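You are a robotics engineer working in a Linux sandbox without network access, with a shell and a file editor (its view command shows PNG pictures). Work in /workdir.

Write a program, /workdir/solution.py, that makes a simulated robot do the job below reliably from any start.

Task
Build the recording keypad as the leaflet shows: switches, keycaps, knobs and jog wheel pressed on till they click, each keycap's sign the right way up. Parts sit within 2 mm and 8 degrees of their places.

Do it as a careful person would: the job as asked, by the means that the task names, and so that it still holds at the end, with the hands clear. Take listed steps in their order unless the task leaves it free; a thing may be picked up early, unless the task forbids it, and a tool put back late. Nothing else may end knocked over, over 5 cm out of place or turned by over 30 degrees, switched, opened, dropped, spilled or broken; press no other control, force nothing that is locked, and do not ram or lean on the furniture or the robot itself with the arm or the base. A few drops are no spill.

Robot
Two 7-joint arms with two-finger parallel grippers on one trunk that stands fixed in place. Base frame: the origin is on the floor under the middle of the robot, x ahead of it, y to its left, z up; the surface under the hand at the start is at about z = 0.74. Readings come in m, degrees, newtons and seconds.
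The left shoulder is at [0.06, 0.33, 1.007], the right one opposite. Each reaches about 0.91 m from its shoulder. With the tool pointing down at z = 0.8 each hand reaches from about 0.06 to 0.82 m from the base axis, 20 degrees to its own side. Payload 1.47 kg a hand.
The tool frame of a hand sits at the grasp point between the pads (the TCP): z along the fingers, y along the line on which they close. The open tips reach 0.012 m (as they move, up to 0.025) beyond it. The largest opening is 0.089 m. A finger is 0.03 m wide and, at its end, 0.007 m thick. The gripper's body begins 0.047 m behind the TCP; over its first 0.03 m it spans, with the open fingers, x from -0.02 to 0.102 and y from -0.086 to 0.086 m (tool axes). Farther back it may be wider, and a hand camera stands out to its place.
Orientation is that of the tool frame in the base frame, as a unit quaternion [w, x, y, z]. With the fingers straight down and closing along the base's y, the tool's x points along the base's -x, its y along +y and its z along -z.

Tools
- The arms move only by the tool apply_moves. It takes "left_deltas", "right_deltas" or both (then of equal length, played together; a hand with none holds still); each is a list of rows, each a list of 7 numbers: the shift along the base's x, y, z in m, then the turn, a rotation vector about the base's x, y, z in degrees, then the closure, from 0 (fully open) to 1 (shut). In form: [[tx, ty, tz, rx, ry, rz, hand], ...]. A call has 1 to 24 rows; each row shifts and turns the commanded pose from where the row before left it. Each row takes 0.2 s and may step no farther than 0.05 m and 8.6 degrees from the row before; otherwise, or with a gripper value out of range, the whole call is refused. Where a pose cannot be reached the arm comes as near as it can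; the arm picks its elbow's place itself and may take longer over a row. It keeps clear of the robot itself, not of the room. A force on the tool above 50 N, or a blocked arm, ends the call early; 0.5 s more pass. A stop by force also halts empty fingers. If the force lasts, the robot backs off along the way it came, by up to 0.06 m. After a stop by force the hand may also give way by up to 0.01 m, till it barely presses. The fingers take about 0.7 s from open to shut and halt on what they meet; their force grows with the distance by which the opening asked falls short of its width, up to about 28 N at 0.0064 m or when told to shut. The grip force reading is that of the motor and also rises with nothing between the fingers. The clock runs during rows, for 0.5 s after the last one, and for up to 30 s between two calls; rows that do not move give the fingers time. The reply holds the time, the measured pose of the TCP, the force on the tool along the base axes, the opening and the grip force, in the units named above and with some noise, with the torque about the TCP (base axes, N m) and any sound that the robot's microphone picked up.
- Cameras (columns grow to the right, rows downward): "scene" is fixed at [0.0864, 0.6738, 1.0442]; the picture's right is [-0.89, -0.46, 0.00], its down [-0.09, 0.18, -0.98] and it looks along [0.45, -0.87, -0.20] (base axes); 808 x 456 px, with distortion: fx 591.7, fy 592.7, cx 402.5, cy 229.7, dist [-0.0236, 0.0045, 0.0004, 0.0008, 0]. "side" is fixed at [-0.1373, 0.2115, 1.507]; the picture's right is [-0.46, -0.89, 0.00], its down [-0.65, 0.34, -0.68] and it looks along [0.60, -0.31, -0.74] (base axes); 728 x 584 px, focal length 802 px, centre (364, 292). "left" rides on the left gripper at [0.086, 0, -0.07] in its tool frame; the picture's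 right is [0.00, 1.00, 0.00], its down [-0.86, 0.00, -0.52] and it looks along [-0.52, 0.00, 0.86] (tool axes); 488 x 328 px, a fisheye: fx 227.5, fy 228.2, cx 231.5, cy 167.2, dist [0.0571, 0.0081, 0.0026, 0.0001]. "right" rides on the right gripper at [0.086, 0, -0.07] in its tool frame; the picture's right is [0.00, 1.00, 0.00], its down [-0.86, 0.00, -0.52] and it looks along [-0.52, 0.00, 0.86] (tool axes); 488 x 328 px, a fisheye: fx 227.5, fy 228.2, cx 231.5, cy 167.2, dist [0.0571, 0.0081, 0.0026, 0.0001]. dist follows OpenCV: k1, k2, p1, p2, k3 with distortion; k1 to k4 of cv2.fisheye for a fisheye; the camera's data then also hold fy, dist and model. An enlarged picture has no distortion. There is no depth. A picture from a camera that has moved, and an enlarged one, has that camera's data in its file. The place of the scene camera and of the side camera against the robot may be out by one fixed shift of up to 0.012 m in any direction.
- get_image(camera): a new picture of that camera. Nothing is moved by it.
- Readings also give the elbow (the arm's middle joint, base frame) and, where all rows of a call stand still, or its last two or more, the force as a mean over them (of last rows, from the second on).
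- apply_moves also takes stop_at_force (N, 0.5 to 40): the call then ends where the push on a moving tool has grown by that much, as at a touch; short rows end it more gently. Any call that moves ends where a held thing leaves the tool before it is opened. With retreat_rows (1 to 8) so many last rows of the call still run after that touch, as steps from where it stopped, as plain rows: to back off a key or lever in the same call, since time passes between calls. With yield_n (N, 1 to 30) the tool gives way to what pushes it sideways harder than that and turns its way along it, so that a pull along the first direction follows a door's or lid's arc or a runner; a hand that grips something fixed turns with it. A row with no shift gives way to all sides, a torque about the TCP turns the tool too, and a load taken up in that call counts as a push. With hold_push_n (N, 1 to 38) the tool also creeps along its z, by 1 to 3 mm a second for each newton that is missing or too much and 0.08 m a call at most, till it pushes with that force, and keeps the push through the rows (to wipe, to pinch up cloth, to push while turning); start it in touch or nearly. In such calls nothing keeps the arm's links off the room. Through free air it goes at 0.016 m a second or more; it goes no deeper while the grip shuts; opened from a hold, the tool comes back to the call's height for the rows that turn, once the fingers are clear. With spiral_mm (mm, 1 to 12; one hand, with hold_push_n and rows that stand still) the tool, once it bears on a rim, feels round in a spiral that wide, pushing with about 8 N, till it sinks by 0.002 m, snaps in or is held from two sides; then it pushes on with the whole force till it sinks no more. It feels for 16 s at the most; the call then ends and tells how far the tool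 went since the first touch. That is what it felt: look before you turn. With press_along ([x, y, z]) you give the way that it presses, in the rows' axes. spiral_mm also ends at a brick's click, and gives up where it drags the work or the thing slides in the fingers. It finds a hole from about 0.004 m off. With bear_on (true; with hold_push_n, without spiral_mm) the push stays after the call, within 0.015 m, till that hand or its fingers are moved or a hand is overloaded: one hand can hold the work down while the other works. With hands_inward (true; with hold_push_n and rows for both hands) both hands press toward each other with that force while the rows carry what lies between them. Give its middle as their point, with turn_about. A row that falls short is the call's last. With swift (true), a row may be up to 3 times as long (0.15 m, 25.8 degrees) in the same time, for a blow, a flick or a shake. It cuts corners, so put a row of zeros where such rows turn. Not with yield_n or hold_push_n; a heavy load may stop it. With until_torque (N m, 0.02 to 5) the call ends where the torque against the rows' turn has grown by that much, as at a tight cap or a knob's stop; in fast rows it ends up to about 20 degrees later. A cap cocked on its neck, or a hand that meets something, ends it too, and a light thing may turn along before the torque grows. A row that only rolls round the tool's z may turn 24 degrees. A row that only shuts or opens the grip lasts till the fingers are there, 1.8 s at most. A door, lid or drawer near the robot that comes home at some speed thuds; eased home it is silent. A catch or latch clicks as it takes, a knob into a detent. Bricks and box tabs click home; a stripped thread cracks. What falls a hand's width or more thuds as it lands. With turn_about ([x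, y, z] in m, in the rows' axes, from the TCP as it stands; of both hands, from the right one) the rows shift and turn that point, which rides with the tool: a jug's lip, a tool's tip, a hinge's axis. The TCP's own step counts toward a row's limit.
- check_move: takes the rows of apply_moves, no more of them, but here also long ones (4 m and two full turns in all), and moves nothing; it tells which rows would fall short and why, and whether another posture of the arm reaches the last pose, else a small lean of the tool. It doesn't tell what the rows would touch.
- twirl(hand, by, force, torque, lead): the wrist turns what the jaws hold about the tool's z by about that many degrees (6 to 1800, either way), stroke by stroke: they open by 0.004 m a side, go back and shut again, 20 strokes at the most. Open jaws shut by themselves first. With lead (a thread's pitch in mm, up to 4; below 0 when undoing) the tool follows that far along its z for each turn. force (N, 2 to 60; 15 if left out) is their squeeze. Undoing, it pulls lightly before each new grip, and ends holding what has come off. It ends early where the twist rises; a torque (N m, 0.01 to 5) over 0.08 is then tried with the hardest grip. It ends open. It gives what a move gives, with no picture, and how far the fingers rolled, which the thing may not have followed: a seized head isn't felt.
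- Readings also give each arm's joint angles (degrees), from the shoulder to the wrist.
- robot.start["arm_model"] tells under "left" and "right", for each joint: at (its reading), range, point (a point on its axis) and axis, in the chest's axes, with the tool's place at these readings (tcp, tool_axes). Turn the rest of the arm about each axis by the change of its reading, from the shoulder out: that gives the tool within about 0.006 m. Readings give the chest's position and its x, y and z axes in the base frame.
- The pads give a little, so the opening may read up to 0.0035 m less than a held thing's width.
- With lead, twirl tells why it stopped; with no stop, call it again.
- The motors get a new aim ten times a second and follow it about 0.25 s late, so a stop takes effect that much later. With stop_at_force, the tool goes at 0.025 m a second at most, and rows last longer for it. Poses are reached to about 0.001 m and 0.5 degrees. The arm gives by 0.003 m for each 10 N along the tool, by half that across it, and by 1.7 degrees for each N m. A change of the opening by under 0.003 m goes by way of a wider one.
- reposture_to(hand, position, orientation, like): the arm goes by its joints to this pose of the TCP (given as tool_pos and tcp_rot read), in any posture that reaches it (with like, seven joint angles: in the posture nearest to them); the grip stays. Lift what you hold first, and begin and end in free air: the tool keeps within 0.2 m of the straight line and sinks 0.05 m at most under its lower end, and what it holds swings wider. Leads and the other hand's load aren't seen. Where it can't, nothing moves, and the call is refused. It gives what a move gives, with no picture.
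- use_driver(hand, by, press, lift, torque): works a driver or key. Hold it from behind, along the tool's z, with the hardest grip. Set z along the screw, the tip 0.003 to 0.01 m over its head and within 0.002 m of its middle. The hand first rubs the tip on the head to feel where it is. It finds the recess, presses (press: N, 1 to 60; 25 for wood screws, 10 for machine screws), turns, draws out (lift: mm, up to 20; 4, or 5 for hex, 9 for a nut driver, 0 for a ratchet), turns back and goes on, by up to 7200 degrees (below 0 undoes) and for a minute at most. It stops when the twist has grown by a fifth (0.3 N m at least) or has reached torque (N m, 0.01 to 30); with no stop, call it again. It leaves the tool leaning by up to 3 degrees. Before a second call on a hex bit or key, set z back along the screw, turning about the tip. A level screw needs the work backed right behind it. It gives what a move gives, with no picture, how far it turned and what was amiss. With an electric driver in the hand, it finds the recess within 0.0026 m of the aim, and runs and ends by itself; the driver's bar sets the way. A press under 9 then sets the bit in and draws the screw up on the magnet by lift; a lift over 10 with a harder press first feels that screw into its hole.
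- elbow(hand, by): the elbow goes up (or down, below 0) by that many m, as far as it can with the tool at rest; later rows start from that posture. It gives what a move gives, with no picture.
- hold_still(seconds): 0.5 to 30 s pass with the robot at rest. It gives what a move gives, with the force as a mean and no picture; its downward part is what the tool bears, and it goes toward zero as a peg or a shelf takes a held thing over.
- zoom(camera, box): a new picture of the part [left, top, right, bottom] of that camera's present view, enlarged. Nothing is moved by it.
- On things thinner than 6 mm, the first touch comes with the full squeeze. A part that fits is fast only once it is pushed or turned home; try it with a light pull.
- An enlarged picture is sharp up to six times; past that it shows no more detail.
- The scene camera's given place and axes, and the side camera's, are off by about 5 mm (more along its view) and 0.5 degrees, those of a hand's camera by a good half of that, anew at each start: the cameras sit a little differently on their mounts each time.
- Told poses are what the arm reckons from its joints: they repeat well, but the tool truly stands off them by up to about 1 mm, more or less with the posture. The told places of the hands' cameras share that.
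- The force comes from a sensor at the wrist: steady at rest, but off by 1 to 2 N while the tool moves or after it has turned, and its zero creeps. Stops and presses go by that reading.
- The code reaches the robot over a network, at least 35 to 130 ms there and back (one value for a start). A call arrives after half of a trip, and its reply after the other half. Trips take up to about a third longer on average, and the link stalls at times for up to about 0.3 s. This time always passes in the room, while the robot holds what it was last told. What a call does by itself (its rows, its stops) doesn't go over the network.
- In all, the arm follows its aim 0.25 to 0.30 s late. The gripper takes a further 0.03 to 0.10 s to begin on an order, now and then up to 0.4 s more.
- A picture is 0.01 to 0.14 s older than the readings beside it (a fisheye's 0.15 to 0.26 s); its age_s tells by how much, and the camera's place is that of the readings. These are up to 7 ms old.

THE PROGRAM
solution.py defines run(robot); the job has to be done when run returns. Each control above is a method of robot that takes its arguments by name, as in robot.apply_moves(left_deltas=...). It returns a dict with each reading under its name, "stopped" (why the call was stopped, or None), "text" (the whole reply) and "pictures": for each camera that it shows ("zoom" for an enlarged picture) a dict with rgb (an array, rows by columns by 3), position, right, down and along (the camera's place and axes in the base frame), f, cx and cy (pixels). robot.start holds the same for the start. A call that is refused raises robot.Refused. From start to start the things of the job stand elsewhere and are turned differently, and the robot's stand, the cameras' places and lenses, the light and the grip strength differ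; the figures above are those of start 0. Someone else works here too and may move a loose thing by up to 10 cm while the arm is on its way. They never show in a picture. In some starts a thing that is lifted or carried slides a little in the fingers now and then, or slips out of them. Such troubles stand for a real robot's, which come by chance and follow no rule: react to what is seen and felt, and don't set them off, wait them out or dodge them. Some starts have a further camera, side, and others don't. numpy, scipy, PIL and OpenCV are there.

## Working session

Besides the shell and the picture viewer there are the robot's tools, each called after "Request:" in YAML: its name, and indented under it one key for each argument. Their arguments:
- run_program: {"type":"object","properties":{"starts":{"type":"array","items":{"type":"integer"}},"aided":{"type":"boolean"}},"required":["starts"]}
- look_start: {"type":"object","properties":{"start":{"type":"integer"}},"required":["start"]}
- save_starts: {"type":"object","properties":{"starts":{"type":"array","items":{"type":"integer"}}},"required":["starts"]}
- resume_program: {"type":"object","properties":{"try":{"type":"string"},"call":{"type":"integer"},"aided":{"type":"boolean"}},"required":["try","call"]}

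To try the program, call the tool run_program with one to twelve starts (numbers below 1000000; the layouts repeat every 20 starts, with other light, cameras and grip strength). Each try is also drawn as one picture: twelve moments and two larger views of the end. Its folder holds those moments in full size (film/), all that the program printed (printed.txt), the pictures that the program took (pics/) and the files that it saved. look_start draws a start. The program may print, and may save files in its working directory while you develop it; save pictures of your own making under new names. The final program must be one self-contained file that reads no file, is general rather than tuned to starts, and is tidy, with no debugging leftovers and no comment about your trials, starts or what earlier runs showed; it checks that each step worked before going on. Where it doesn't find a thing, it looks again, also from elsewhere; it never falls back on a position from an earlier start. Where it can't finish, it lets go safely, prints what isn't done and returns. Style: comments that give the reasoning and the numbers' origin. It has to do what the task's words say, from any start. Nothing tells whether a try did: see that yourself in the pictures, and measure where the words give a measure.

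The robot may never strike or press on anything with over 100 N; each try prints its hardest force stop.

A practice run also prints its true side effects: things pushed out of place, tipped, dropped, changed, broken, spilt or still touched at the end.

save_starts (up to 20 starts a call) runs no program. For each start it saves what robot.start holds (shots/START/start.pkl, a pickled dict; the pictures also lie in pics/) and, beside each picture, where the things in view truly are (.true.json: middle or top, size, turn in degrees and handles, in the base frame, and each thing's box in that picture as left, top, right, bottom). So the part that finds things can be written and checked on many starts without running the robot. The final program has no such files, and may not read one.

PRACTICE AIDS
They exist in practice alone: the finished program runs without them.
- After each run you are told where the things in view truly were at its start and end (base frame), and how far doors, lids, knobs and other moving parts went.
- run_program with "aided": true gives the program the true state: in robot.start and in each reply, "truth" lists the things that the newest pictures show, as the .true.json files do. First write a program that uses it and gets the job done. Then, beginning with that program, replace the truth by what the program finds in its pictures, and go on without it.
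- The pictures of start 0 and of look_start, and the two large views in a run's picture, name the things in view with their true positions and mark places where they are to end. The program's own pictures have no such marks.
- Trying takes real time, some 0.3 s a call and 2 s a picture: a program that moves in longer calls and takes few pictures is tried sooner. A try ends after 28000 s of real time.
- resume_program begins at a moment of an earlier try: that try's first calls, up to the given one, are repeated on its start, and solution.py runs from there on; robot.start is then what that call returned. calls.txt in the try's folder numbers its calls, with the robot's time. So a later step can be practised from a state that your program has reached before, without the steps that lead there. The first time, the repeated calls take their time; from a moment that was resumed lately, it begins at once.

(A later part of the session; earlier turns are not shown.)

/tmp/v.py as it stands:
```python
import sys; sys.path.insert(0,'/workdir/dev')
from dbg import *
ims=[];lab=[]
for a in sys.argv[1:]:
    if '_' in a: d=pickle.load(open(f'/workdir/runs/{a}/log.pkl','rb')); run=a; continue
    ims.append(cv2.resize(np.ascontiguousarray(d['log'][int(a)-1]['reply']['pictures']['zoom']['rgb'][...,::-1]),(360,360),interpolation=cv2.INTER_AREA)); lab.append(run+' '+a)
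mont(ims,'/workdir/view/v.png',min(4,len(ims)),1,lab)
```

Request:
run_program:
  starts: [10,11,12,13,14,16,18,36,22,28]

```text
start 10: the program ran to its end; ended at 608 s after 422 calls; force stops 0; side effects: none; picture: runs/015_start10/film.png
truly, at the start (base frame, m): keypad case middle [0.443, 0.08, 0.757], turned 2.0 degrees; key switch middle [0.53, 0.382, 0.749], turned -142.0 degrees; key switch middle [0.421, 0.301, 0.754], turned -106.0 degrees; key switch middle [0.332, 0.325, 0.749], turned -56.0 degrees; key switch middle [0.382, 0.181, 0.749], turned 118.0 degrees; key switch middle [0.478, 0.316, 0.754], turned -106.0 degrees; key switch middle [0.469, 0.287, 0.754], turned -106.0 degrees; key switch middle [0.461, 0.258, 0.754], turned -106.0 degrees; key switch middle [0.453, 0.229, 0.754], turned -106.0 degrees; blue keycap middle [0.432, -0.088, 0.745], turned -173.0 degrees; black keycap middle [0.398, -0.177, 0.745], turned -86.0 degrees; green keycap middle [0.52, -0.142, 0.745], turned -162.0 degrees; red keycap middle [0.443, -0.154, 0.745], turned 160.0 degrees; orange keycap middle [0.343, -0.161, 0.745], turned -177.0 degrees; purple keycap middle [0.298, -0.142, 0.745], turned 106.0 degrees; yellow keycap middle [0.573, 0.0, 0.745], turned 65.0 degrees
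truly, at the end (base frame, m): keypad case middle [0.443, 0.08, 0.757], turned 2.0 degrees; key switch middle [0.446, 0.079, 0.763], turned -178.0 degrees; key switch middle [0.372, 0.032, 0.763], turned -178.0 degrees; key switch middle [0.421, 0.078, 0.763], turned -88.0 degrees; key switch middle [0.371, 0.077, 0.763], turned -177.0 degrees; key switch middle [0.397, 0.033, 0.763], turned -178.0 degrees; key switch middle [0.422, 0.034, 0.763], turned -178.0 degrees; key switch middle [0.447, 0.034, 0.763], turned -178.0 degrees; key switch middle [0.396, 0.078, 0.763], turned -178.0 degrees; blue keycap middle [0.372, 0.032, 0.775], turned 2.0 degrees; black keycap middle [0.397, 0.033, 0.775], turned 3.0 degrees; green keycap middle [0.422, 0.034, 0.775], turned 2.0 degrees; red keycap middle [0.447, 0.034, 0.775], turned 2.0 degrees; orange keycap middle [0.371, 0.077, 0.775], turned 1.0 degrees; purple keycap middle [0.396, 0.078, 0.775], turned 2.0 degrees; yellow keycap middle [0.421, 0.078, 0.775], turned 3.0 degrees
All parts clicked and were seen home.
real 1082

start 11: the program ran to its end; ended at 648 s after 441 calls; force stops 0; side effects: none; picture: runs/015_start11/film.png
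truly, at the start (base frame, m): keypad case middle [0.374, -0.038, 0.757], turned -66.0 degrees; key switch middle [0.363, 0.255, 0.749], turned 69.0 degrees; key switch middle [0.387, 0.175, 0.754], turned -90.0 degrees; key switch middle [0.311, 0.113, 0.749], turned 117.0 degrees; key switch middle [0.387, 0.115, 0.754], turned -90.0 degrees; key switch middle [0.555, 0.125, 0.749], turned 79.0 degrees; key switch middle [0.592, 0.114, 0.749], turned -107.0 degrees; key switch middle [0.437, 0.145, 0.754], turned -90.0 degrees; key switch middle [0.518, 0.122, 0.749], turned 42.0 degrees; blue keycap middle [0.518, -0.133, 0.745], turned -123.0 degrees; black keycap middle [0.456, -0.284, 0.745], turned 42.0 degrees; green keycap middle [0.573, -0.226, 0.745], turned 149.0 degrees; red keycap middle [0.335, -0.2, 0.745], turned -109.0 degrees; orange keycap middle [0.555, -0.374, 0.745], turned -153.0 degrees; purple keycap middle [0.37, -0.247, 0.745], turned -60.0 degrees; yellow keycap middle [0.569, -0.085, 0.745], turned 105.0 degrees
truly, at the end (base frame, m): keypad case middle [0.373, -0.039, 0.757], turned -65.0 degrees; key switch middle [0.301, 0.007, 0.763], turned 25.0 degrees; key switch middle [0.322, -0.039, 0.763], turned -155.0 degrees; key switch middle [0.342, 0.026, 0.763], turned 115.0 degrees; key switch middle [0.333, -0.061, 0.763], turned -155.0 degrees; key switch middle [0.374, -0.042, 0.763], turned 25.0 degrees; key switch middle [0.312, -0.016, 0.763], turned -155.0 degrees; key switch middle [0.363, -0.02, 0.763], turned -155.0 degrees; key switch middle [0.352, 0.003, 0.763], turned 25.0 degrees; blue keycap middle [0.301, 0.007, 0.775], turned -65.0 degrees; black keycap middle [0.312, -0.016, 0.775], turned -65.0 degrees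; green keycap middle [0.322, -0.039, 0.775], turned -65.0 degrees; red keycap middle [0.333, -0.061, 0.775], turned -66.0 degrees; orange keycap middle [0.342, 0.026, 0.775], turned -65.0 degrees; purple keycap middle [0.352, 0.003, 0.775], turned -65.0 degrees; yellow keycap middle [0.363, -0.02, 0.775], turned -64.0 degrees
All parts clicked and were seen home.
real 1250

start 12: the program ran to its end; ended at 1367 s after 695 calls; force stops 0; side effects: none; picture: runs/015_start12/film.png
truly, at the start (base frame, m): keypad case middle [0.425, -0.073, 0.757], turned -174.0 degrees; key switch middle [0.35, 0.184, 0.749], turned -148.0 degrees; key switch middle [0.425, 0.249, 0.749], turned -76.0 degrees; key switch middle [0.341, 0.041, 0.749], turned -20.0 degrees; key switch middle [0.486, 0.043, 0.749], turned -55.0 degrees; key switch middle [0.487, 0.205, 0.754], turned -90.0 degrees; key switch middle [0.487, 0.175, 0.754], turned -90.0 degrees; key switch middle [0.487, 0.145, 0.754], turned -90.0 degrees; key switch middle [0.603, -0.022, 0.749], turned 76.0 degrees; blue keycap middle [0.597, -0.105, 0.745], turned 75.0 degrees; black keycap middle [0.452, -0.292, 0.745], turned -19.0 degrees; green keycap middle [0.628, -0.23, 0.745], turned -51.0 degrees; red keycap middle [0.41, -0.248, 0.745], turned -174.0 degrees; orange keycap middle [0.529, -0.269, 0.745], turned -149.0 degrees; purple keycap middle [0.376, -0.199, 0.745], turned 40.0 degrees; yellow keycap middle [0.668, -0.101, 0.745], turned 45.0 degrees
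truly, at the end (base frame, m): keypad case middle [0.425, -0.072, 0.757], turned -174.0 degrees; key switch middle [0.446, -0.069, 0.763], turned -174.0 degrees; key switch middle [0.442, -0.024, 0.763], turned -174.0 degrees; key switch middle [0.422, -0.072, 0.763], turned 6.0 degrees; key switch middle [0.496, -0.064, 0.763], turned 6.0 degrees; key switch middle [0.466, -0.022, 0.763], turned -173.0 degrees; key switch middle [0.417, -0.027, 0.763], turned 96.0 degrees; key switch middle [0.491, -0.019, 0.763], turned -174.0 degrees; key switch middle [0.471, -0.066, 0.763], turned 96.0 degrees; blue keycap middle [0.491, -0.019, 0.775], turned -174.0 degrees; black keycap middle [0.466, -0.022, 0.775], turned -174.0 degrees; green keycap middle [0.442, -0.024, 0.775], turned -174.0 degrees; red keycap middle [0.417, -0.027, 0.775], turned -174.0 degrees; orange keycap middle [0.496, -0.064, 0.775], turned -174.0 degrees; purple keycap middle [0.471, -0.066, 0.775], turned -173.0 degrees; yellow keycap middle [0.446, -0.069, 0.775], turned -175.0 degrees
switch: the fingers did not close on the switch
switch: the part has slipped out of the fingers
switch: the switch is not where it was seen
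switch: the hand met something on its way down
switch: the hand met something on its way down
switch: the hand met something on its way down
All parts clicked and were seen home.
real 2784

start 13: the program ran to its end; ended at 654 s after 445 calls; force stops 0; side effects: none; picture: runs/015_start13/film.png
truly, at the start (base frame, m): keypad case middle [0.553, 0.123, 0.757], turned 175.0 degrees; key switch middle [0.371, 0.415, 0.749], turned 132.0 degrees; key switch middle [0.457, 0.381, 0.754], turned -91.0 degrees; key switch middle [0.408, 0.375, 0.749], turned -93.0 degrees; key switch middle [0.379, 0.245, 0.749], turned -6.0 degrees; key switch middle [0.507, 0.411, 0.754], turned -91.0 degrees; key switch middle [0.507, 0.381, 0.754], turned -91.0 degrees; key switch middle [0.402, 0.294, 0.749], turned -154.0 degrees; key switch middle [0.506, 0.321, 0.754], turned -91.0 degrees; blue keycap middle [0.419, 0.023, 0.745], turned -104.0 degrees; black keycap middle [0.433, -0.173, 0.745], turned 113.0 degrees; green keycap middle [0.6, -0.057, 0.745], turned 131.0 degrees; red keycap middle [0.386, 0.143, 0.745], turned 114.0 degrees; orange keycap middle [0.416, -0.118, 0.745], turned -69.0 degrees; purple keycap middle [0.359, 0.067, 0.745], turned -132.0 degrees; yellow keycap middle [0.539, -0.042, 0.745], turned -117.0 degrees
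truly, at the end (base frame, m): keypad case middle [0.553, 0.124, 0.757], turned 175.0 degrees; key switch middle [0.55, 0.125, 0.763], turned 85.0 degrees; key switch middle [0.629, 0.163, 0.763], turned -95.0 degrees; key switch middle [0.604, 0.165, 0.763], turned -95.0 degrees; key switch middle [0.625, 0.118, 0.763], turned -5.0 degrees; key switch middle [0.579, 0.168, 0.763], turned 176.0 degrees; key switch middle [0.554, 0.17, 0.763], turned -94.0 degrees; key switch middle [0.575, 0.123, 0.763], turned 175.0 degrees; key switch middle [0.6, 0.121, 0.763], turned -95.0 degrees; blue keycap middle [0.629, 0.163, 0.775], turned 176.0 degrees; black keycap middle [0.604, 0.165, 0.775], turned 175.0 degrees; green keycap middle [0.579, 0.168, 0.775], turned 175.0 degrees; red keycap middle [0.554, 0.17, 0.775], turned 175.0 degrees; orange keycap middle [0.625, 0.118, 0.775], turned 175.0 degrees; purple keycap middle [0.6, 0.121, 0.775], turned 175.0 degrees; yellow keycap middle [0.575, 0.123, 0.775], turned 176.0 degrees
teal knob: the teal knob is not where it was seen
All parts clicked and were seen home.
real 1247

start 14: the program ran to its end; ended at 598 s after 422 calls; force stops 0; side effects: none; picture: runs/015_start14/film.png
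truly, at the start (base frame, m): keypad case middle [0.494, -0.023, 0.757], turned -6.0 degrees; key switch middle [0.42, 0.211, 0.749], turned 60.0 degrees; key switch middle [0.435, 0.259, 0.749], turned -171.0 degrees; key switch middle [0.425, 0.123, 0.749], turned 178.0 degrees; key switch middle [0.403, 0.164, 0.749], turned -81.0 degrees; key switch middle [0.561, 0.191, 0.754], turned -99.0 degrees; key switch middle [0.616, 0.168, 0.749], turned 133.0 degrees; key switch middle [0.552, 0.132, 0.754], turned -99.0 degrees; key switch middle [0.547, 0.102, 0.754], turned -99.0 degrees; blue keycap middle [0.638, -0.108, 0.745], turned -60.0 degrees; black keycap middle [0.544, -0.295, 0.745], turned -52.0 degrees; green keycap middle [0.656, -0.198, 0.745], turned 112.0 degrees; red keycap middle [0.455, -0.18, 0.745], turned -113.0 degrees; orange keycap middle [0.468, -0.264, 0.745], turned -112.0 degrees; purple keycap middle [0.383, -0.182, 0.745], turned -79.0 degrees; yellow keycap middle [0.577, -0.167, 0.745], turned -89.0 degrees
truly, at the end (base frame, m): keypad case middle [0.493, -0.023, 0.757], turned -6.0 degrees; key switch middle [0.471, -0.021, 0.763], turned 84.0 degrees; key switch middle [0.467, -0.066, 0.763], turned 174.0 degrees; key switch middle [0.422, -0.016, 0.763], turned 174.0 degrees; key switch middle [0.447, -0.019, 0.763], turned -96.0 degrees; key switch middle [0.492, -0.069, 0.763], turned -96.0 degrees; key switch middle [0.442, -0.064, 0.763], turned 84.0 degrees; key switch middle [0.417, -0.061, 0.763], turned -96.0 degrees; key switch middle [0.496, -0.024, 0.763], turned 174.0 degrees; blue keycap middle [0.417, -0.061, 0.775], turned -6.0 degrees; black keycap middle [0.442, -0.064, 0.775], turned -7.0 degrees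; green keycap middle [0.467, -0.066, 0.775], turned -6.0 degrees; red keycap middle [0.492, -0.069, 0.775], turned -6.0 degrees; orange keycap middle [0.422, -0.016, 0.775], turned -6.0 degrees; purple keycap middle [0.447, -0.019, 0.775], turned -6.0 degrees; yellow keycap middle [0.471, -0.021, 0.775], turned -7.0 degrees
All parts clicked and were seen home.
real 1162

start 16: the program ran to its end; ended at 719 s after 475 calls; force stops 0; side effects: none; picture: runs/015_start16/film.png
truly, at the start (base frame, m): keypad case middle [0.568, 0.111, 0.757], turned 5.0 degrees; key switch middle [0.459, 0.388, 0.749], turned -33.0 degrees; key switch middle [0.472, 0.296, 0.749], turned 32.0 degrees; key switch middle [0.404, 0.201, 0.749], turned -64.0 degrees; key switch middle [0.43, 0.267, 0.749], turned 88.0 degrees; key switch middle [0.501, 0.335, 0.749], turned -68.0 degrees; key switch middle [0.571, 0.389, 0.749], turned 10.0 degrees; key switch middle [0.636, 0.27, 0.754], turned -73.0 degrees; key switch middle [0.644, 0.241, 0.754], turned -73.0 degrees; blue keycap middle [0.5, -0.075, 0.745], turned -65.0 degrees; black keycap middle [0.423, -0.175, 0.745], turned -77.0 degrees; green keycap middle [0.741, -0.016, 0.745], turned -96.0 degrees; red keycap middle [0.401, 0.08, 0.745], turned -84.0 degrees; orange keycap middle [0.604, -0.128, 0.745], turned 119.0 degrees; purple keycap middle [0.549, -0.118, 0.745], turned -162.0 degrees; yellow keycap middle [0.722, -0.056, 0.745], turned 149.0 degrees
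truly, at the end (base frame, m): keypad case middle [0.568, 0.111, 0.757], turned 5.0 degrees; key switch middle [0.525, 0.061, 0.763], turned -84.0 degrees; key switch middle [0.546, 0.108, 0.763], turned 6.0 degrees; key switch middle [0.496, 0.103, 0.763], turned 5.0 degrees; key switch middle [0.5, 0.058, 0.763], turned 95.0 degrees; key switch middle [0.571, 0.11, 0.763], turned -84.0 degrees; key switch middle [0.55, 0.063, 0.763], turned 5.0 degrees; key switch middle [0.575, 0.065, 0.763], turned -84.0 degrees; key switch middle [0.521, 0.105, 0.763], turned -84.0 degrees; blue keycap middle [0.5, 0.058, 0.775], turned 5.0 degrees; black keycap middle [0.525, 0.061, 0.775], turned 5.0 degrees; green keycap middle [0.55, 0.063, 0.775], turned 5.0 degrees; red keycap middle [0.575, 0.065, 0.775], turned 5.0 degrees; orange keycap middle [0.496, 0.103, 0.775], turned 6.0 degrees; purple keycap middle [0.521, 0.105, 0.775], turned 5.0 degrees; yellow keycap middle [0.546, 0.108, 0.775], turned 5.0 degrees
All parts clicked and were seen home.
real 1319

start 18: the program ran to its end; ended at 623 s after 429 calls; force stops 0; side effects: none; picture: runs/015_start18/film.png
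truly, at the start (base frame, m): keypad case middle [0.408, 0.001, 0.757], turned 90.0 degrees; key switch middle [0.486, 0.2, 0.749], turned -87.0 degrees; key switch middle [0.359, 0.288, 0.749], turned 90.0 degrees; key switch middle [0.248, 0.082, 0.749], turned 6.0 degrees; key switch middle [0.387, 0.165, 0.754], turned -90.0 degrees; key switch middle [0.528, 0.248, 0.749], turned 36.0 degrees; key switch middle [0.437, 0.225, 0.754], turned -90.0 degrees; key switch middle [0.437, 0.195, 0.754], turned -90.0 degrees; key switch middle [0.547, 0.058, 0.749], turned -162.0 degrees; blue keycap middle [0.447, -0.183, 0.745], turned 89.0 degrees; black keycap middle [0.3, -0.213, 0.745], turned 93.0 degrees; green keycap middle [0.586, -0.093, 0.745], turned -111.0 degrees; red keycap middle [0.276, -0.169, 0.745], turned -74.0 degrees; orange keycap middle [0.458, -0.31, 0.745], turned -163.0 degrees; purple keycap middle [0.363, -0.138, 0.745], turned 102.0 degrees; yellow keycap middle [0.622, -0.053, 0.745], turned 157.0 degrees
truly, at the end (base frame, m): keypad case middle [0.408, 0.0, 0.757], turned 90.0 degrees; key switch middle [0.453, -0.047, 0.763], turned -90.0 degrees; key switch middle [0.454, 0.003, 0.763], turned 91.0 degrees; key switch middle [0.408, -0.047, 0.763], turned -90.0 degrees; key switch middle [0.408, -0.022, 0.763], turned -180.0 degrees; key switch middle [0.453, -0.022, 0.763], turned 0.0 degrees; key switch middle [0.453, -0.072, 0.763], turned -90.0 degrees; key switch middle [0.409, 0.003, 0.763], turned -90.0 degrees; key switch middle [0.408, -0.072, 0.763], turned 180.0 degrees; blue keycap middle [0.453, -0.072, 0.775], turned 90.0 degrees; black keycap middle [0.453, -0.047, 0.775], turned 90.0 degrees; green keycap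 middle [0.453, -0.022, 0.775], turned 90.0 degrees; red keycap middle [0.454, 0.003, 0.775], turned 90.0 degrees; orange keycap middle [0.408, -0.072, 0.775], turned 90.0 degrees; purple keycap middle [0.408, -0.047, 0.775], turned 90.0 degrees; yellow keycap middle [0.408, -0.022, 0.775], turned 90.0 degrees
All parts clicked and were seen home.
real 1182

start 36: the program ran to its end; ended at 806 s after 534 calls; force stops 0; side effects: none; picture: runs/015_start36/film.png
truly, at the start (base frame, m): keypad case middle [0.568, 0.111, 0.757], turned 5.0 degrees; key switch middle [0.459, 0.388, 0.749], turned -33.0 degrees; key switch middle [0.472, 0.296, 0.749], turned 32.0 degrees; key switch middle [0.404, 0.201, 0.749], turned -64.0 degrees; key switch middle [0.43, 0.267, 0.749], turned 88.0 degrees; key switch middle [0.501, 0.335, 0.749], turned -68.0 degrees; key switch middle [0.571, 0.389, 0.749], turned 10.0 degrees; key switch middle [0.636, 0.27, 0.754], turned -73.0 degrees; key switch middle [0.644, 0.241, 0.754], turned -73.0 degrees; blue keycap middle [0.5, -0.075, 0.745], turned -65.0 degrees; black keycap middle [0.423, -0.175, 0.745], turned -77.0 degrees; green keycap middle [0.741, -0.016, 0.745], turned -96.0 degrees; red keycap middle [0.401, 0.08, 0.745], turned -84.0 degrees; orange keycap middle [0.604, -0.128, 0.745], turned 119.0 degrees; purple keycap middle [0.549, -0.118, 0.745], turned -162.0 degrees; yellow keycap middle [0.722, -0.056, 0.745], turned 149.0 degrees
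truly, at the end (base frame, m): keypad case middle [0.568, 0.111, 0.757], turned 5.0 degrees; key switch middle [0.5, 0.059, 0.763], turned -85.0 degrees; key switch middle [0.521, 0.106, 0.763], turned 5.0 degrees; key switch middle [0.496, 0.104, 0.763], turned 5.0 degrees; key switch middle [0.571, 0.11, 0.763], turned 95.0 degrees; key switch middle [0.546, 0.108, 0.763], turned -84.0 degrees; key switch middle [0.525, 0.061, 0.763], turned 5.0 degrees; key switch middle [0.55, 0.063, 0.763], turned -85.0 degrees; key switch middle [0.575, 0.065, 0.763], turned -85.0 degrees; blue keycap middle [0.5, 0.059, 0.775], turned 5.0 degrees; black keycap middle [0.525, 0.061, 0.775], turned 5.0 degrees; green keycap middle [0.55, 0.063, 0.775], turned 6.0 degrees; red keycap middle [0.575, 0.065, 0.775], turned 5.0 degrees; orange keycap middle [0.496, 0.104, 0.775], turned 6.0 degrees; purple keycap middle [0.521, 0.106, 0.775], turned 5.0 degrees; yellow keycap middle [0.546, 0.108, 0.775], turned 6.0 degrees
jog wheel: the part has slipped out of the fingers
All parts clicked and were seen home.
real 1439

start 22: the program ran to its end; ended at 642 s after 449 calls; force stops 0; side effects: none; picture: runs/015_start22/film.png
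truly, at the start (base frame, m): keypad case middle [0.442, 0.071, 0.757], turned -3.0 degrees; key switch middle [0.404, 0.319, 0.749], turned -69.0 degrees; key switch middle [0.477, 0.358, 0.749], turned -149.0 degrees; key switch middle [0.487, 0.245, 0.754], turned -90.0 degrees; key switch middle [0.595, 0.226, 0.749], turned -102.0 degrees; key switch middle [0.572, 0.31, 0.749], turned -144.0 degrees; key switch middle [0.701, 0.231, 0.749], turned 65.0 degrees; key switch middle [0.537, 0.245, 0.754], turned -90.0 degrees; key switch middle [0.537, 0.215, 0.754], turned -90.0 degrees; blue keycap middle [0.625, -0.054, 0.745], turned -118.0 degrees; black keycap middle [0.502, -0.251, 0.745], turned 162.0 degrees; green keycap middle [0.616, -0.12, 0.745], turned -7.0 degrees; red keycap middle [0.5, -0.142, 0.745], turned 18.0 degrees; orange keycap middle [0.556, -0.148, 0.745], turned 60.0 degrees; purple keycap middle [0.585, -0.071, 0.745], turned -67.0 degrees; yellow keycap middle [0.63, 0.09, 0.745], turned 121.0 degrees
truly, at the end (base frame, m): keypad case middle [0.44, 0.072, 0.757], turned -3.0 degrees; key switch middle [0.368, 0.074, 0.763], turned -93.0 degrees; key switch middle [0.393, 0.073, 0.763], turned 177.0 degrees; key switch middle [0.418, 0.072, 0.763], turned -93.0 degrees; key switch middle [0.391, 0.028, 0.763], turned -93.0 degrees; key switch middle [0.441, 0.026, 0.763], turned 177.0 degrees; key switch middle [0.416, 0.027, 0.763], turned -2.0 degrees; key switch middle [0.443, 0.071, 0.763], turned 177.0 degrees; key switch middle [0.366, 0.03, 0.763], turned -92.0 degrees; blue keycap middle [0.366, 0.03, 0.775], turned -3.0 degrees; black keycap middle [0.391, 0.028, 0.775], turned -3.0 degrees; green keycap middle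 [0.416, 0.027, 0.775], turned -3.0 degrees; red keycap middle [0.441, 0.026, 0.775], turned -3.0 degrees; orange keycap middle [0.368, 0.074, 0.775], turned -3.0 degrees; purple keycap middle [0.393, 0.073, 0.775], turned -3.0 degrees; yellow keycap middle [0.418, 0.072, 0.775], turned -3.0 degrees
All parts clicked and were seen home.
real 1132

start 28: the program ran to its end; ended at 657 s after 441 calls; force stops 0; side effects: none; picture: runs/015_start28/film.png
truly, at the start (base frame, m): keypad case middle [0.462, 0.06, 0.757], turned -90.0 degrees; key switch middle [0.396, 0.294, 0.754], turned -95.0 degrees; key switch middle [0.271, 0.248, 0.749], turned 38.0 degrees; key switch middle [0.498, 0.272, 0.749], turned -38.0 degrees; key switch middle [0.289, 0.117, 0.749], turned -109.0 degrees; key switch middle [0.445, 0.336, 0.748], turned -81.0 degrees; key switch middle [0.443, 0.26, 0.754], turned -95.0 degrees; key switch middle [0.441, 0.23, 0.754], turned -95.0 degrees; key switch middle [0.439, 0.201, 0.754], turned -95.0 degrees; blue keycap middle [0.369, -0.169, 0.745], turned 73.0 degrees; black keycap middle [0.306, -0.227, 0.745], turned 91.0 degrees; green keycap middle [0.493, -0.224, 0.745], turned -86.0 degrees; red keycap middle [0.308, -0.047, 0.745], turned -145.0 degrees; orange keycap middle [0.337, -0.296, 0.745], turned -163.0 degrees; purple keycap middle [0.337, -0.124, 0.745], turned -148.0 degrees; yellow keycap middle [0.603, -0.039, 0.745], turned -62.0 degrees
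truly, at the end (base frame, m): keypad case middle [0.461, 0.061, 0.757], turned -90.0 degrees; key switch middle [0.416, 0.108, 0.763], turned -90.0 degrees; key switch middle [0.461, 0.108, 0.763], turned -1.0 degrees; key switch middle [0.416, 0.083, 0.763], turned -1.0 degrees; key switch middle [0.461, 0.133, 0.763], turned -90.0 degrees; key switch middle [0.415, 0.058, 0.763], turned 90.0 degrees; key switch middle [0.416, 0.133, 0.763], turned -91.0 degrees; key switch middle [0.46, 0.058, 0.763], turned -91.0 degrees; key switch middle [0.461, 0.083, 0.763], turned -91.0 degrees; blue keycap middle [0.416, 0.133, 0.775], turned -89.0 degrees; black keycap middle [0.416, 0.108, 0.775], turned -90.0 degrees; green keycap middle [0.416, 0.083, 0.775], turned -89.0 degrees; red keycap middle [0.415, 0.058, 0.775], turned -91.0 degrees; orange keycap middle [0.461, 0.133, 0.775], turned -91.0 degrees; purple keycap middle [0.461, 0.108, 0.775], turned -90.0 degrees; yellow keycap middle [0.461, 0.083, 0.775], turned -90.0 degrees
All parts clicked and were seen home.
real 1234
```

```bash
cd /workdir; grep -n "TROUBLE" runs/015_start12/notes.txt; awk '/TROUBLE the part has slipped/{p=1} p{print; n++} n>75{exit}' runs/015_start12/notes.txt | cut -c1-230
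```

```text
48:138 t223 TROUBLE the fingers did not close on the switch
54:169 t319 TROUBLE the part has slipped out of the fingers
60:197 t412 TROUBLE the switch is not where it was seen
87:278 t620 TROUBLE the hand met something on its way down
97:316 t730 TROUBLE the hand met something on its way down
104:347 t830 TROUBLE the hand met something on its way down
107:379 t876 TROUBLE the case was not found
169 t319 TROUBLE the part has slipped out of the fingers
193 t344 survey [423.98 -71.84 762.  ] -174.3 red ke:0.69@409,-249 purple:0.68@376,-200 black :0.63@451,-293 jog wh:0.63@632,-294 teal k:0.61@558,7 green :0.61@628,-231 orange:0.61@529,-270 gold k:0.60@553,138 pink k:0.54@537,239 
195 t378 examine 0.32 0.44 0 87
195 t378 inspect switch 0.4 (([467.7, -31.2, 779.8]), 90, 87) propped
197 t412 examine 0.34 0.45 143 89
197 t412 inspect switch 0.41 (([476.7, -21.1, 780.1]), 5, 89) propped
197 t412 TROUBLE the switch is not where it was seen
220 t466 survey [425.61 -73.29 762.  ] -174.3 red ke:0.69@409,-249 jog wh:0.67@632,-294 purple:0.65@376,-200 green :0.64@628,-230 blue k:0.64@597,-105 teal k:0.61@556,9 white :0.59@557,-167 orange:0.58@528,-269 pink k:0.57@537,239
222 t499 inspect switch 0.75 (([485.7, 203.6, 754.3]), -2, 0) 
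222 t499 plan left 1.4 seat [486. 204. 781.] tw -75 lean 0 [468. -23. 754.] -133 [ 0.   0.  26.6]
225 t504 grip 14.0 [ 0.1 -0.2  0.9] [-11  16  27 134 -13  33 -66]
227 t509 hold 0.75 [-0. -0.  0.] [-0. -0.  0.] gap 14.0
228 t509 case 0.68 [424.6 -72.3 762.5] -174.2
235 t516 press True [-0.2  0.8] [ 0.1 -0.  -0.3] [ 0.7 -0.6  3.8] False
239 t520 case 0.65 [424.3 -72.  762.1] -174.2
239 t520 home switch 0.62 [-0.1  0.  -0. ] 0.2
241 t525 inspect switch 0.76 (([423.5, 249.1, 749.3]), 13, 0) 
241 t525 plan left 1.4 seat [423. 249. 776.] tw -64 lean 0 [442. -24. 754.] -131 [ 0.   0.  26.6]
244 t531 grip 14.0 [-0.5 -0.2 -0.9] [-18   5  30 149  -6  27 -60]
246 t536 hold 0.77 [-0.2  0.1  0.1] [ 0.   0.1 -0. ] gap 14.0
247 t536 case 0.65 [424.5 -72.1 762.4] -174.1
253 t543 press True [ 0.  -0.1] [ 0.1  0.3 -0.3] [-0.3  0.7  4.8] False
257 t546 case 0.63 [424.2 -72.2 762.3] -174.1
257 t546 home switch 0.63 [-0.1 -0.  -0. ] -0.1
260 t553 examine 0.59 0.72 38 23
260 t553 inspect switch 0.68 (([483.5, 173.3, 755.6]), -1, 23) propped
260 t553 plan left 3.4 move [484. 173. 780.] tw 19 lean 0 [334. 198. 741.] 24 [-0. -0. 24.]
263 t589 grip 14.0 [0.5 0.5 0.9] [ -1  16  21 132 -12  33  28]
265 t591 hold 0.64 [-3.4  0.   4.3] [ 0.  -0.2 -0. ] gap 14.0
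267 t594 down [ 0.2 -0.5 12.5] 0 [-0.1  0.3 -0.1] True
271 t598 inspect switch 0.57 (([337.1, 197.3, 748.8]), 0, 36) 
276 t613 inspect switch 0.48 (([338.6, 197.2, 748.8]), -5, 40) 
276 t613 plan right 0.1 move [346. 197. 769.] tw -67 lean -20 [339. 197. 740.] -63 [ 0.  0. 22.]
278 t620 TROUBLE the hand met something on its way down
301 t644 survey [424.77 -72.71 762.  ] -174.1 purple:0.66@375,-199 red ke:0.66@409,-248 jog wh:0.65@632,-294 green :0.64@628,-230 orange:0.59@528,-269 blue k:0.58@597,-105 yellow:0.57@668,-102 white :0.57@557,-166 black :0.57@451,
303 t679 examine 0.62 0.77 38 29
303 t679 inspect switch 0.73 (([342.6, 197.1, 755.9]), -1, 29) propped
303 t679 plan left 3.3 move [343. 197. 780.] tw 24 lean 0 [451. 173. 741.] 21 [ 0.  0. 24.]
306 t715 grip 15.5 [-0.2 -0.   0.2] [-35 -12  65 160  25  28   6]
308 t717 hold 0.69 [-0.2  0.2  0. ] [0.  0.2 0.1] gap 15.5
310 t721 down [0.5 0.4 7.3] 0 [-0.2  0.   0.2] True
314 t725 inspect switch 0.54 (([451.2, 172.9, 748.8]), 0, 41) 
314 t725 plan left 3.5 move [451. 173. 769.] tw 21 lean 0 [447. 169. 742.] 66 [-0. -0. 20.]
316 t730 TROUBLE the hand met something on its way down
339 t754 survey [423.54 -71.7  762.  ] -174.0 purple:0.68@376,-199 red ke:0.67@410,-248 blue k:0.67@595,-104 jog wh:0.64@632,-295 black :0.62@452,-293 teal k:0.61@557,8 green :0.61@628,-230 gold k:0.60@553,137 orange:0.60@529,-270
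341 t790 examine 0.63 0.82 39 31
341 t790 inspect switch 0.78 (([457.3, 173.3, 756.2]), -1, 31) propped
341 t790 plan left 3.2 move [457. 173. 778.] tw 21 lean 0 [593.  75. 741.] 25 [ 0. -0. 22.]
344 t826 grip 15.5 [0.1 0.6 0.1] [  0  13  20 138  -8  31  27]
346 t828 hold 0.74 [-0.3  0.1  0. ] [ 0.   0.1 -0. ] gap 15.5
347 t830 TROUBLE the hand met something on its way down
351 t844 hold 0.68 [-0.1  0.1  1.3] [-0.1 -7.3  0.1] gap 15.5
354 t849 down [0.  0.3 0.3] 38 [-0.3  0.1  0.4] True
379 t876 TROUBLE the case was not found
402 t900 survey [425.   -72.77 762.  ] -174.1 teal k:0.69@584,-32 green :0.65@627,-231 purple:0.65@375,-200 red ke:0.65@409,-249 jog wh:0.64@632,-294 orange:0.59@528,-270 blue k:0.59@597,-105 yellow:0.59@668,-102 white :0.57@557,-
404 t934 inspect switch 0.77 (([330.7,  61.6, 749.3]), 60, 0) 
404 t934 plan left 1.1 seat [331.  62. 776.] tw -76 lean 0 [417. -27. 754.] -129 [ 0.   0.  26.6]
407 t939 grip 14.0 [ 0.2  0.  -0.5] [ -1   8  44 147 -13  27 -66]
409 t943 hold 0.74 [-0.1  0.   0. ] [-0.  -0.1  0.1] gap 14.0
410 t943 case 0.61 [424.2 -72.  762.5] -174.0
417 t950 press True [ 0.7 -0.3] [ 0.4  0.3 -0.4] [-0.5  1.   3.9] False
421 t953 case 0.6 [424.3 -71.9 762.2] -174.0
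421 t953 home switch 0.62 [-0.1  0.  -0. ] -0.1
425 t963 inspect orange keycap 0.75 (([ 528.5, -269.9,  745.5]), -149, 0) 
425 t963 plan right 0.5 seat [ 528. -270.  768.] tw 23 lean 0 [496. -63. 770.] -25 [ 0.   0.  22.7]
428 t969 grip 17.5 [ 0.8 -0.6 -0.1] [-23  23  29 127 -20  34  -9]
430 t972 hold 0.81 [-0.1  0.1 -0. ] [0. 0. 0.] gap 17.5
431 t972 case 0.51 [425.1 -73.5 762.7] -173.8
435 t977 press True [ 0.1 -0.2] [-0.6 -0.3 -1.3] [-1.7 -0.7  4.2] False
439 t980 case 0.52 [424.9 -73.4 762.9] -173.8
439 t980 home orange keycap 0.59 [-0.4 -0.  -0.1] -0.2
444 t993 inspect purple keycap 0.85 (([ 375.6, -198.1,  745.5]), 40, 0) 
444 t993 plan left 1.0 seat [ 378. -196.  768.] tw -81 lean 0 [471. -67. 770.] 50 [ 3.  -0.  22.7]
447 t999 grip 18.0 [ 0.3 -0.5  0.1] [ 25  53  46  88 -43  57 -57]
449 t1004 hold 0.78 [-0.1  0.1 -0. ] [ 0.   0.2 -0.1] gap 18.0
450 t1004 case 0.37 [424.5 -72.6 762.9] -173.8
```

```bash
cd /workdir; sed -n 44,54p runs/015_start12/notes.txt | cut -c1-200; timeout 200 python3 /tmp/v.py 015_start12 195 197 260 265 271 276 303 308 314 341 346 404; cat /tmp/l.py
```

```text
133 t213 home switch 0.66 [ 0. -0.  0.] 0.1
135 t218 inspect switch 0.75 (([487.5, 174. , 754.2]), 0, 0) 
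135 t218 plan right 1.3 seat [487. 174. 781.] tw 40 lean 0 [467. -23. 754.] -31 [ 0.   0.  26.6]
138 t223 grip 9.2 [1.  0.4 2.8] [ 24  58  41  72 -39  63 -22]
138 t223 TROUBLE the fingers did not close on the switch
163 t249 survey [425.   -73.43 762.  ] -174.3 teal k:0.68@556,8 green :0.66@628,-231 jog wh:0.66@632,-294 purple:0.65@375,-199 red ke:0.64@409,-249 blue k:0.61@597,-105 yellow:0.59@668,-102 white :0.5
165 t283 examine 0.46 0.73 0 18
165 t283 inspect switch 0.69 (([485.6, 175.4, 754.9]), 1, 18) 
165 t283 plan left 1.5 seat [486. 175. 781.] tw -70 lean 0 [467. -23. 754.] -133 [ 0.   0.  26.6]
168 t318 grip 13.5 [ 0.6  0.2 -0.2] [ -9  18  29 132 -15  34 -58]
169 t319 TROUBLE the part has slipped out of the fingers
import pickle,sys,numpy as np
sys.path.insert(0,'/workdir/dev')
from rec import extra
np.set_printoptions(suppress=True,precision=2,linewidth=250)
d=pickle.load(open(f'/workdir/runs/{sys.argv[1]}/log.pkl','rb'))
for rng in sys.argv[2:]:
    a,b=(map(int,rng.split('-')) if '-' in rng else (int(rng),)*2)
    for k in range(a,min(b,len(d['log']))+1):
        c=d['log'][k-1]; r=c['reply']; A=c['args']
        if c['name']=='zoom': print(k,'zoom',A['camera'],A['box']); continue
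        s=A.get('hand') or ('left' if 'left_deltas' in A else 'right')
        rows=np.array(A.get(s+'_deltas',[[0]*7]))
        print(k,c['name'][:5],s,len(rows),(rows[:,:3].sum(0)*1e3).round(1),rows[:,3:6].sum(0).round(1),round(rows[-1,6],2),{x:A[x] for x in A if 'deltas' not in x and x not in('hand','like','orientation')},'t',r['time_s'],'pos',np.array(r[s+'_tool_pos'])*1e3,'F',r[s+'_ft_force'],'gap',round(r[s+'_finger_gap']*1e3,1),'J',np.round(r[s+'_joint angles']).astype(int),[x[:110] for x in extra(r['text'])])
```

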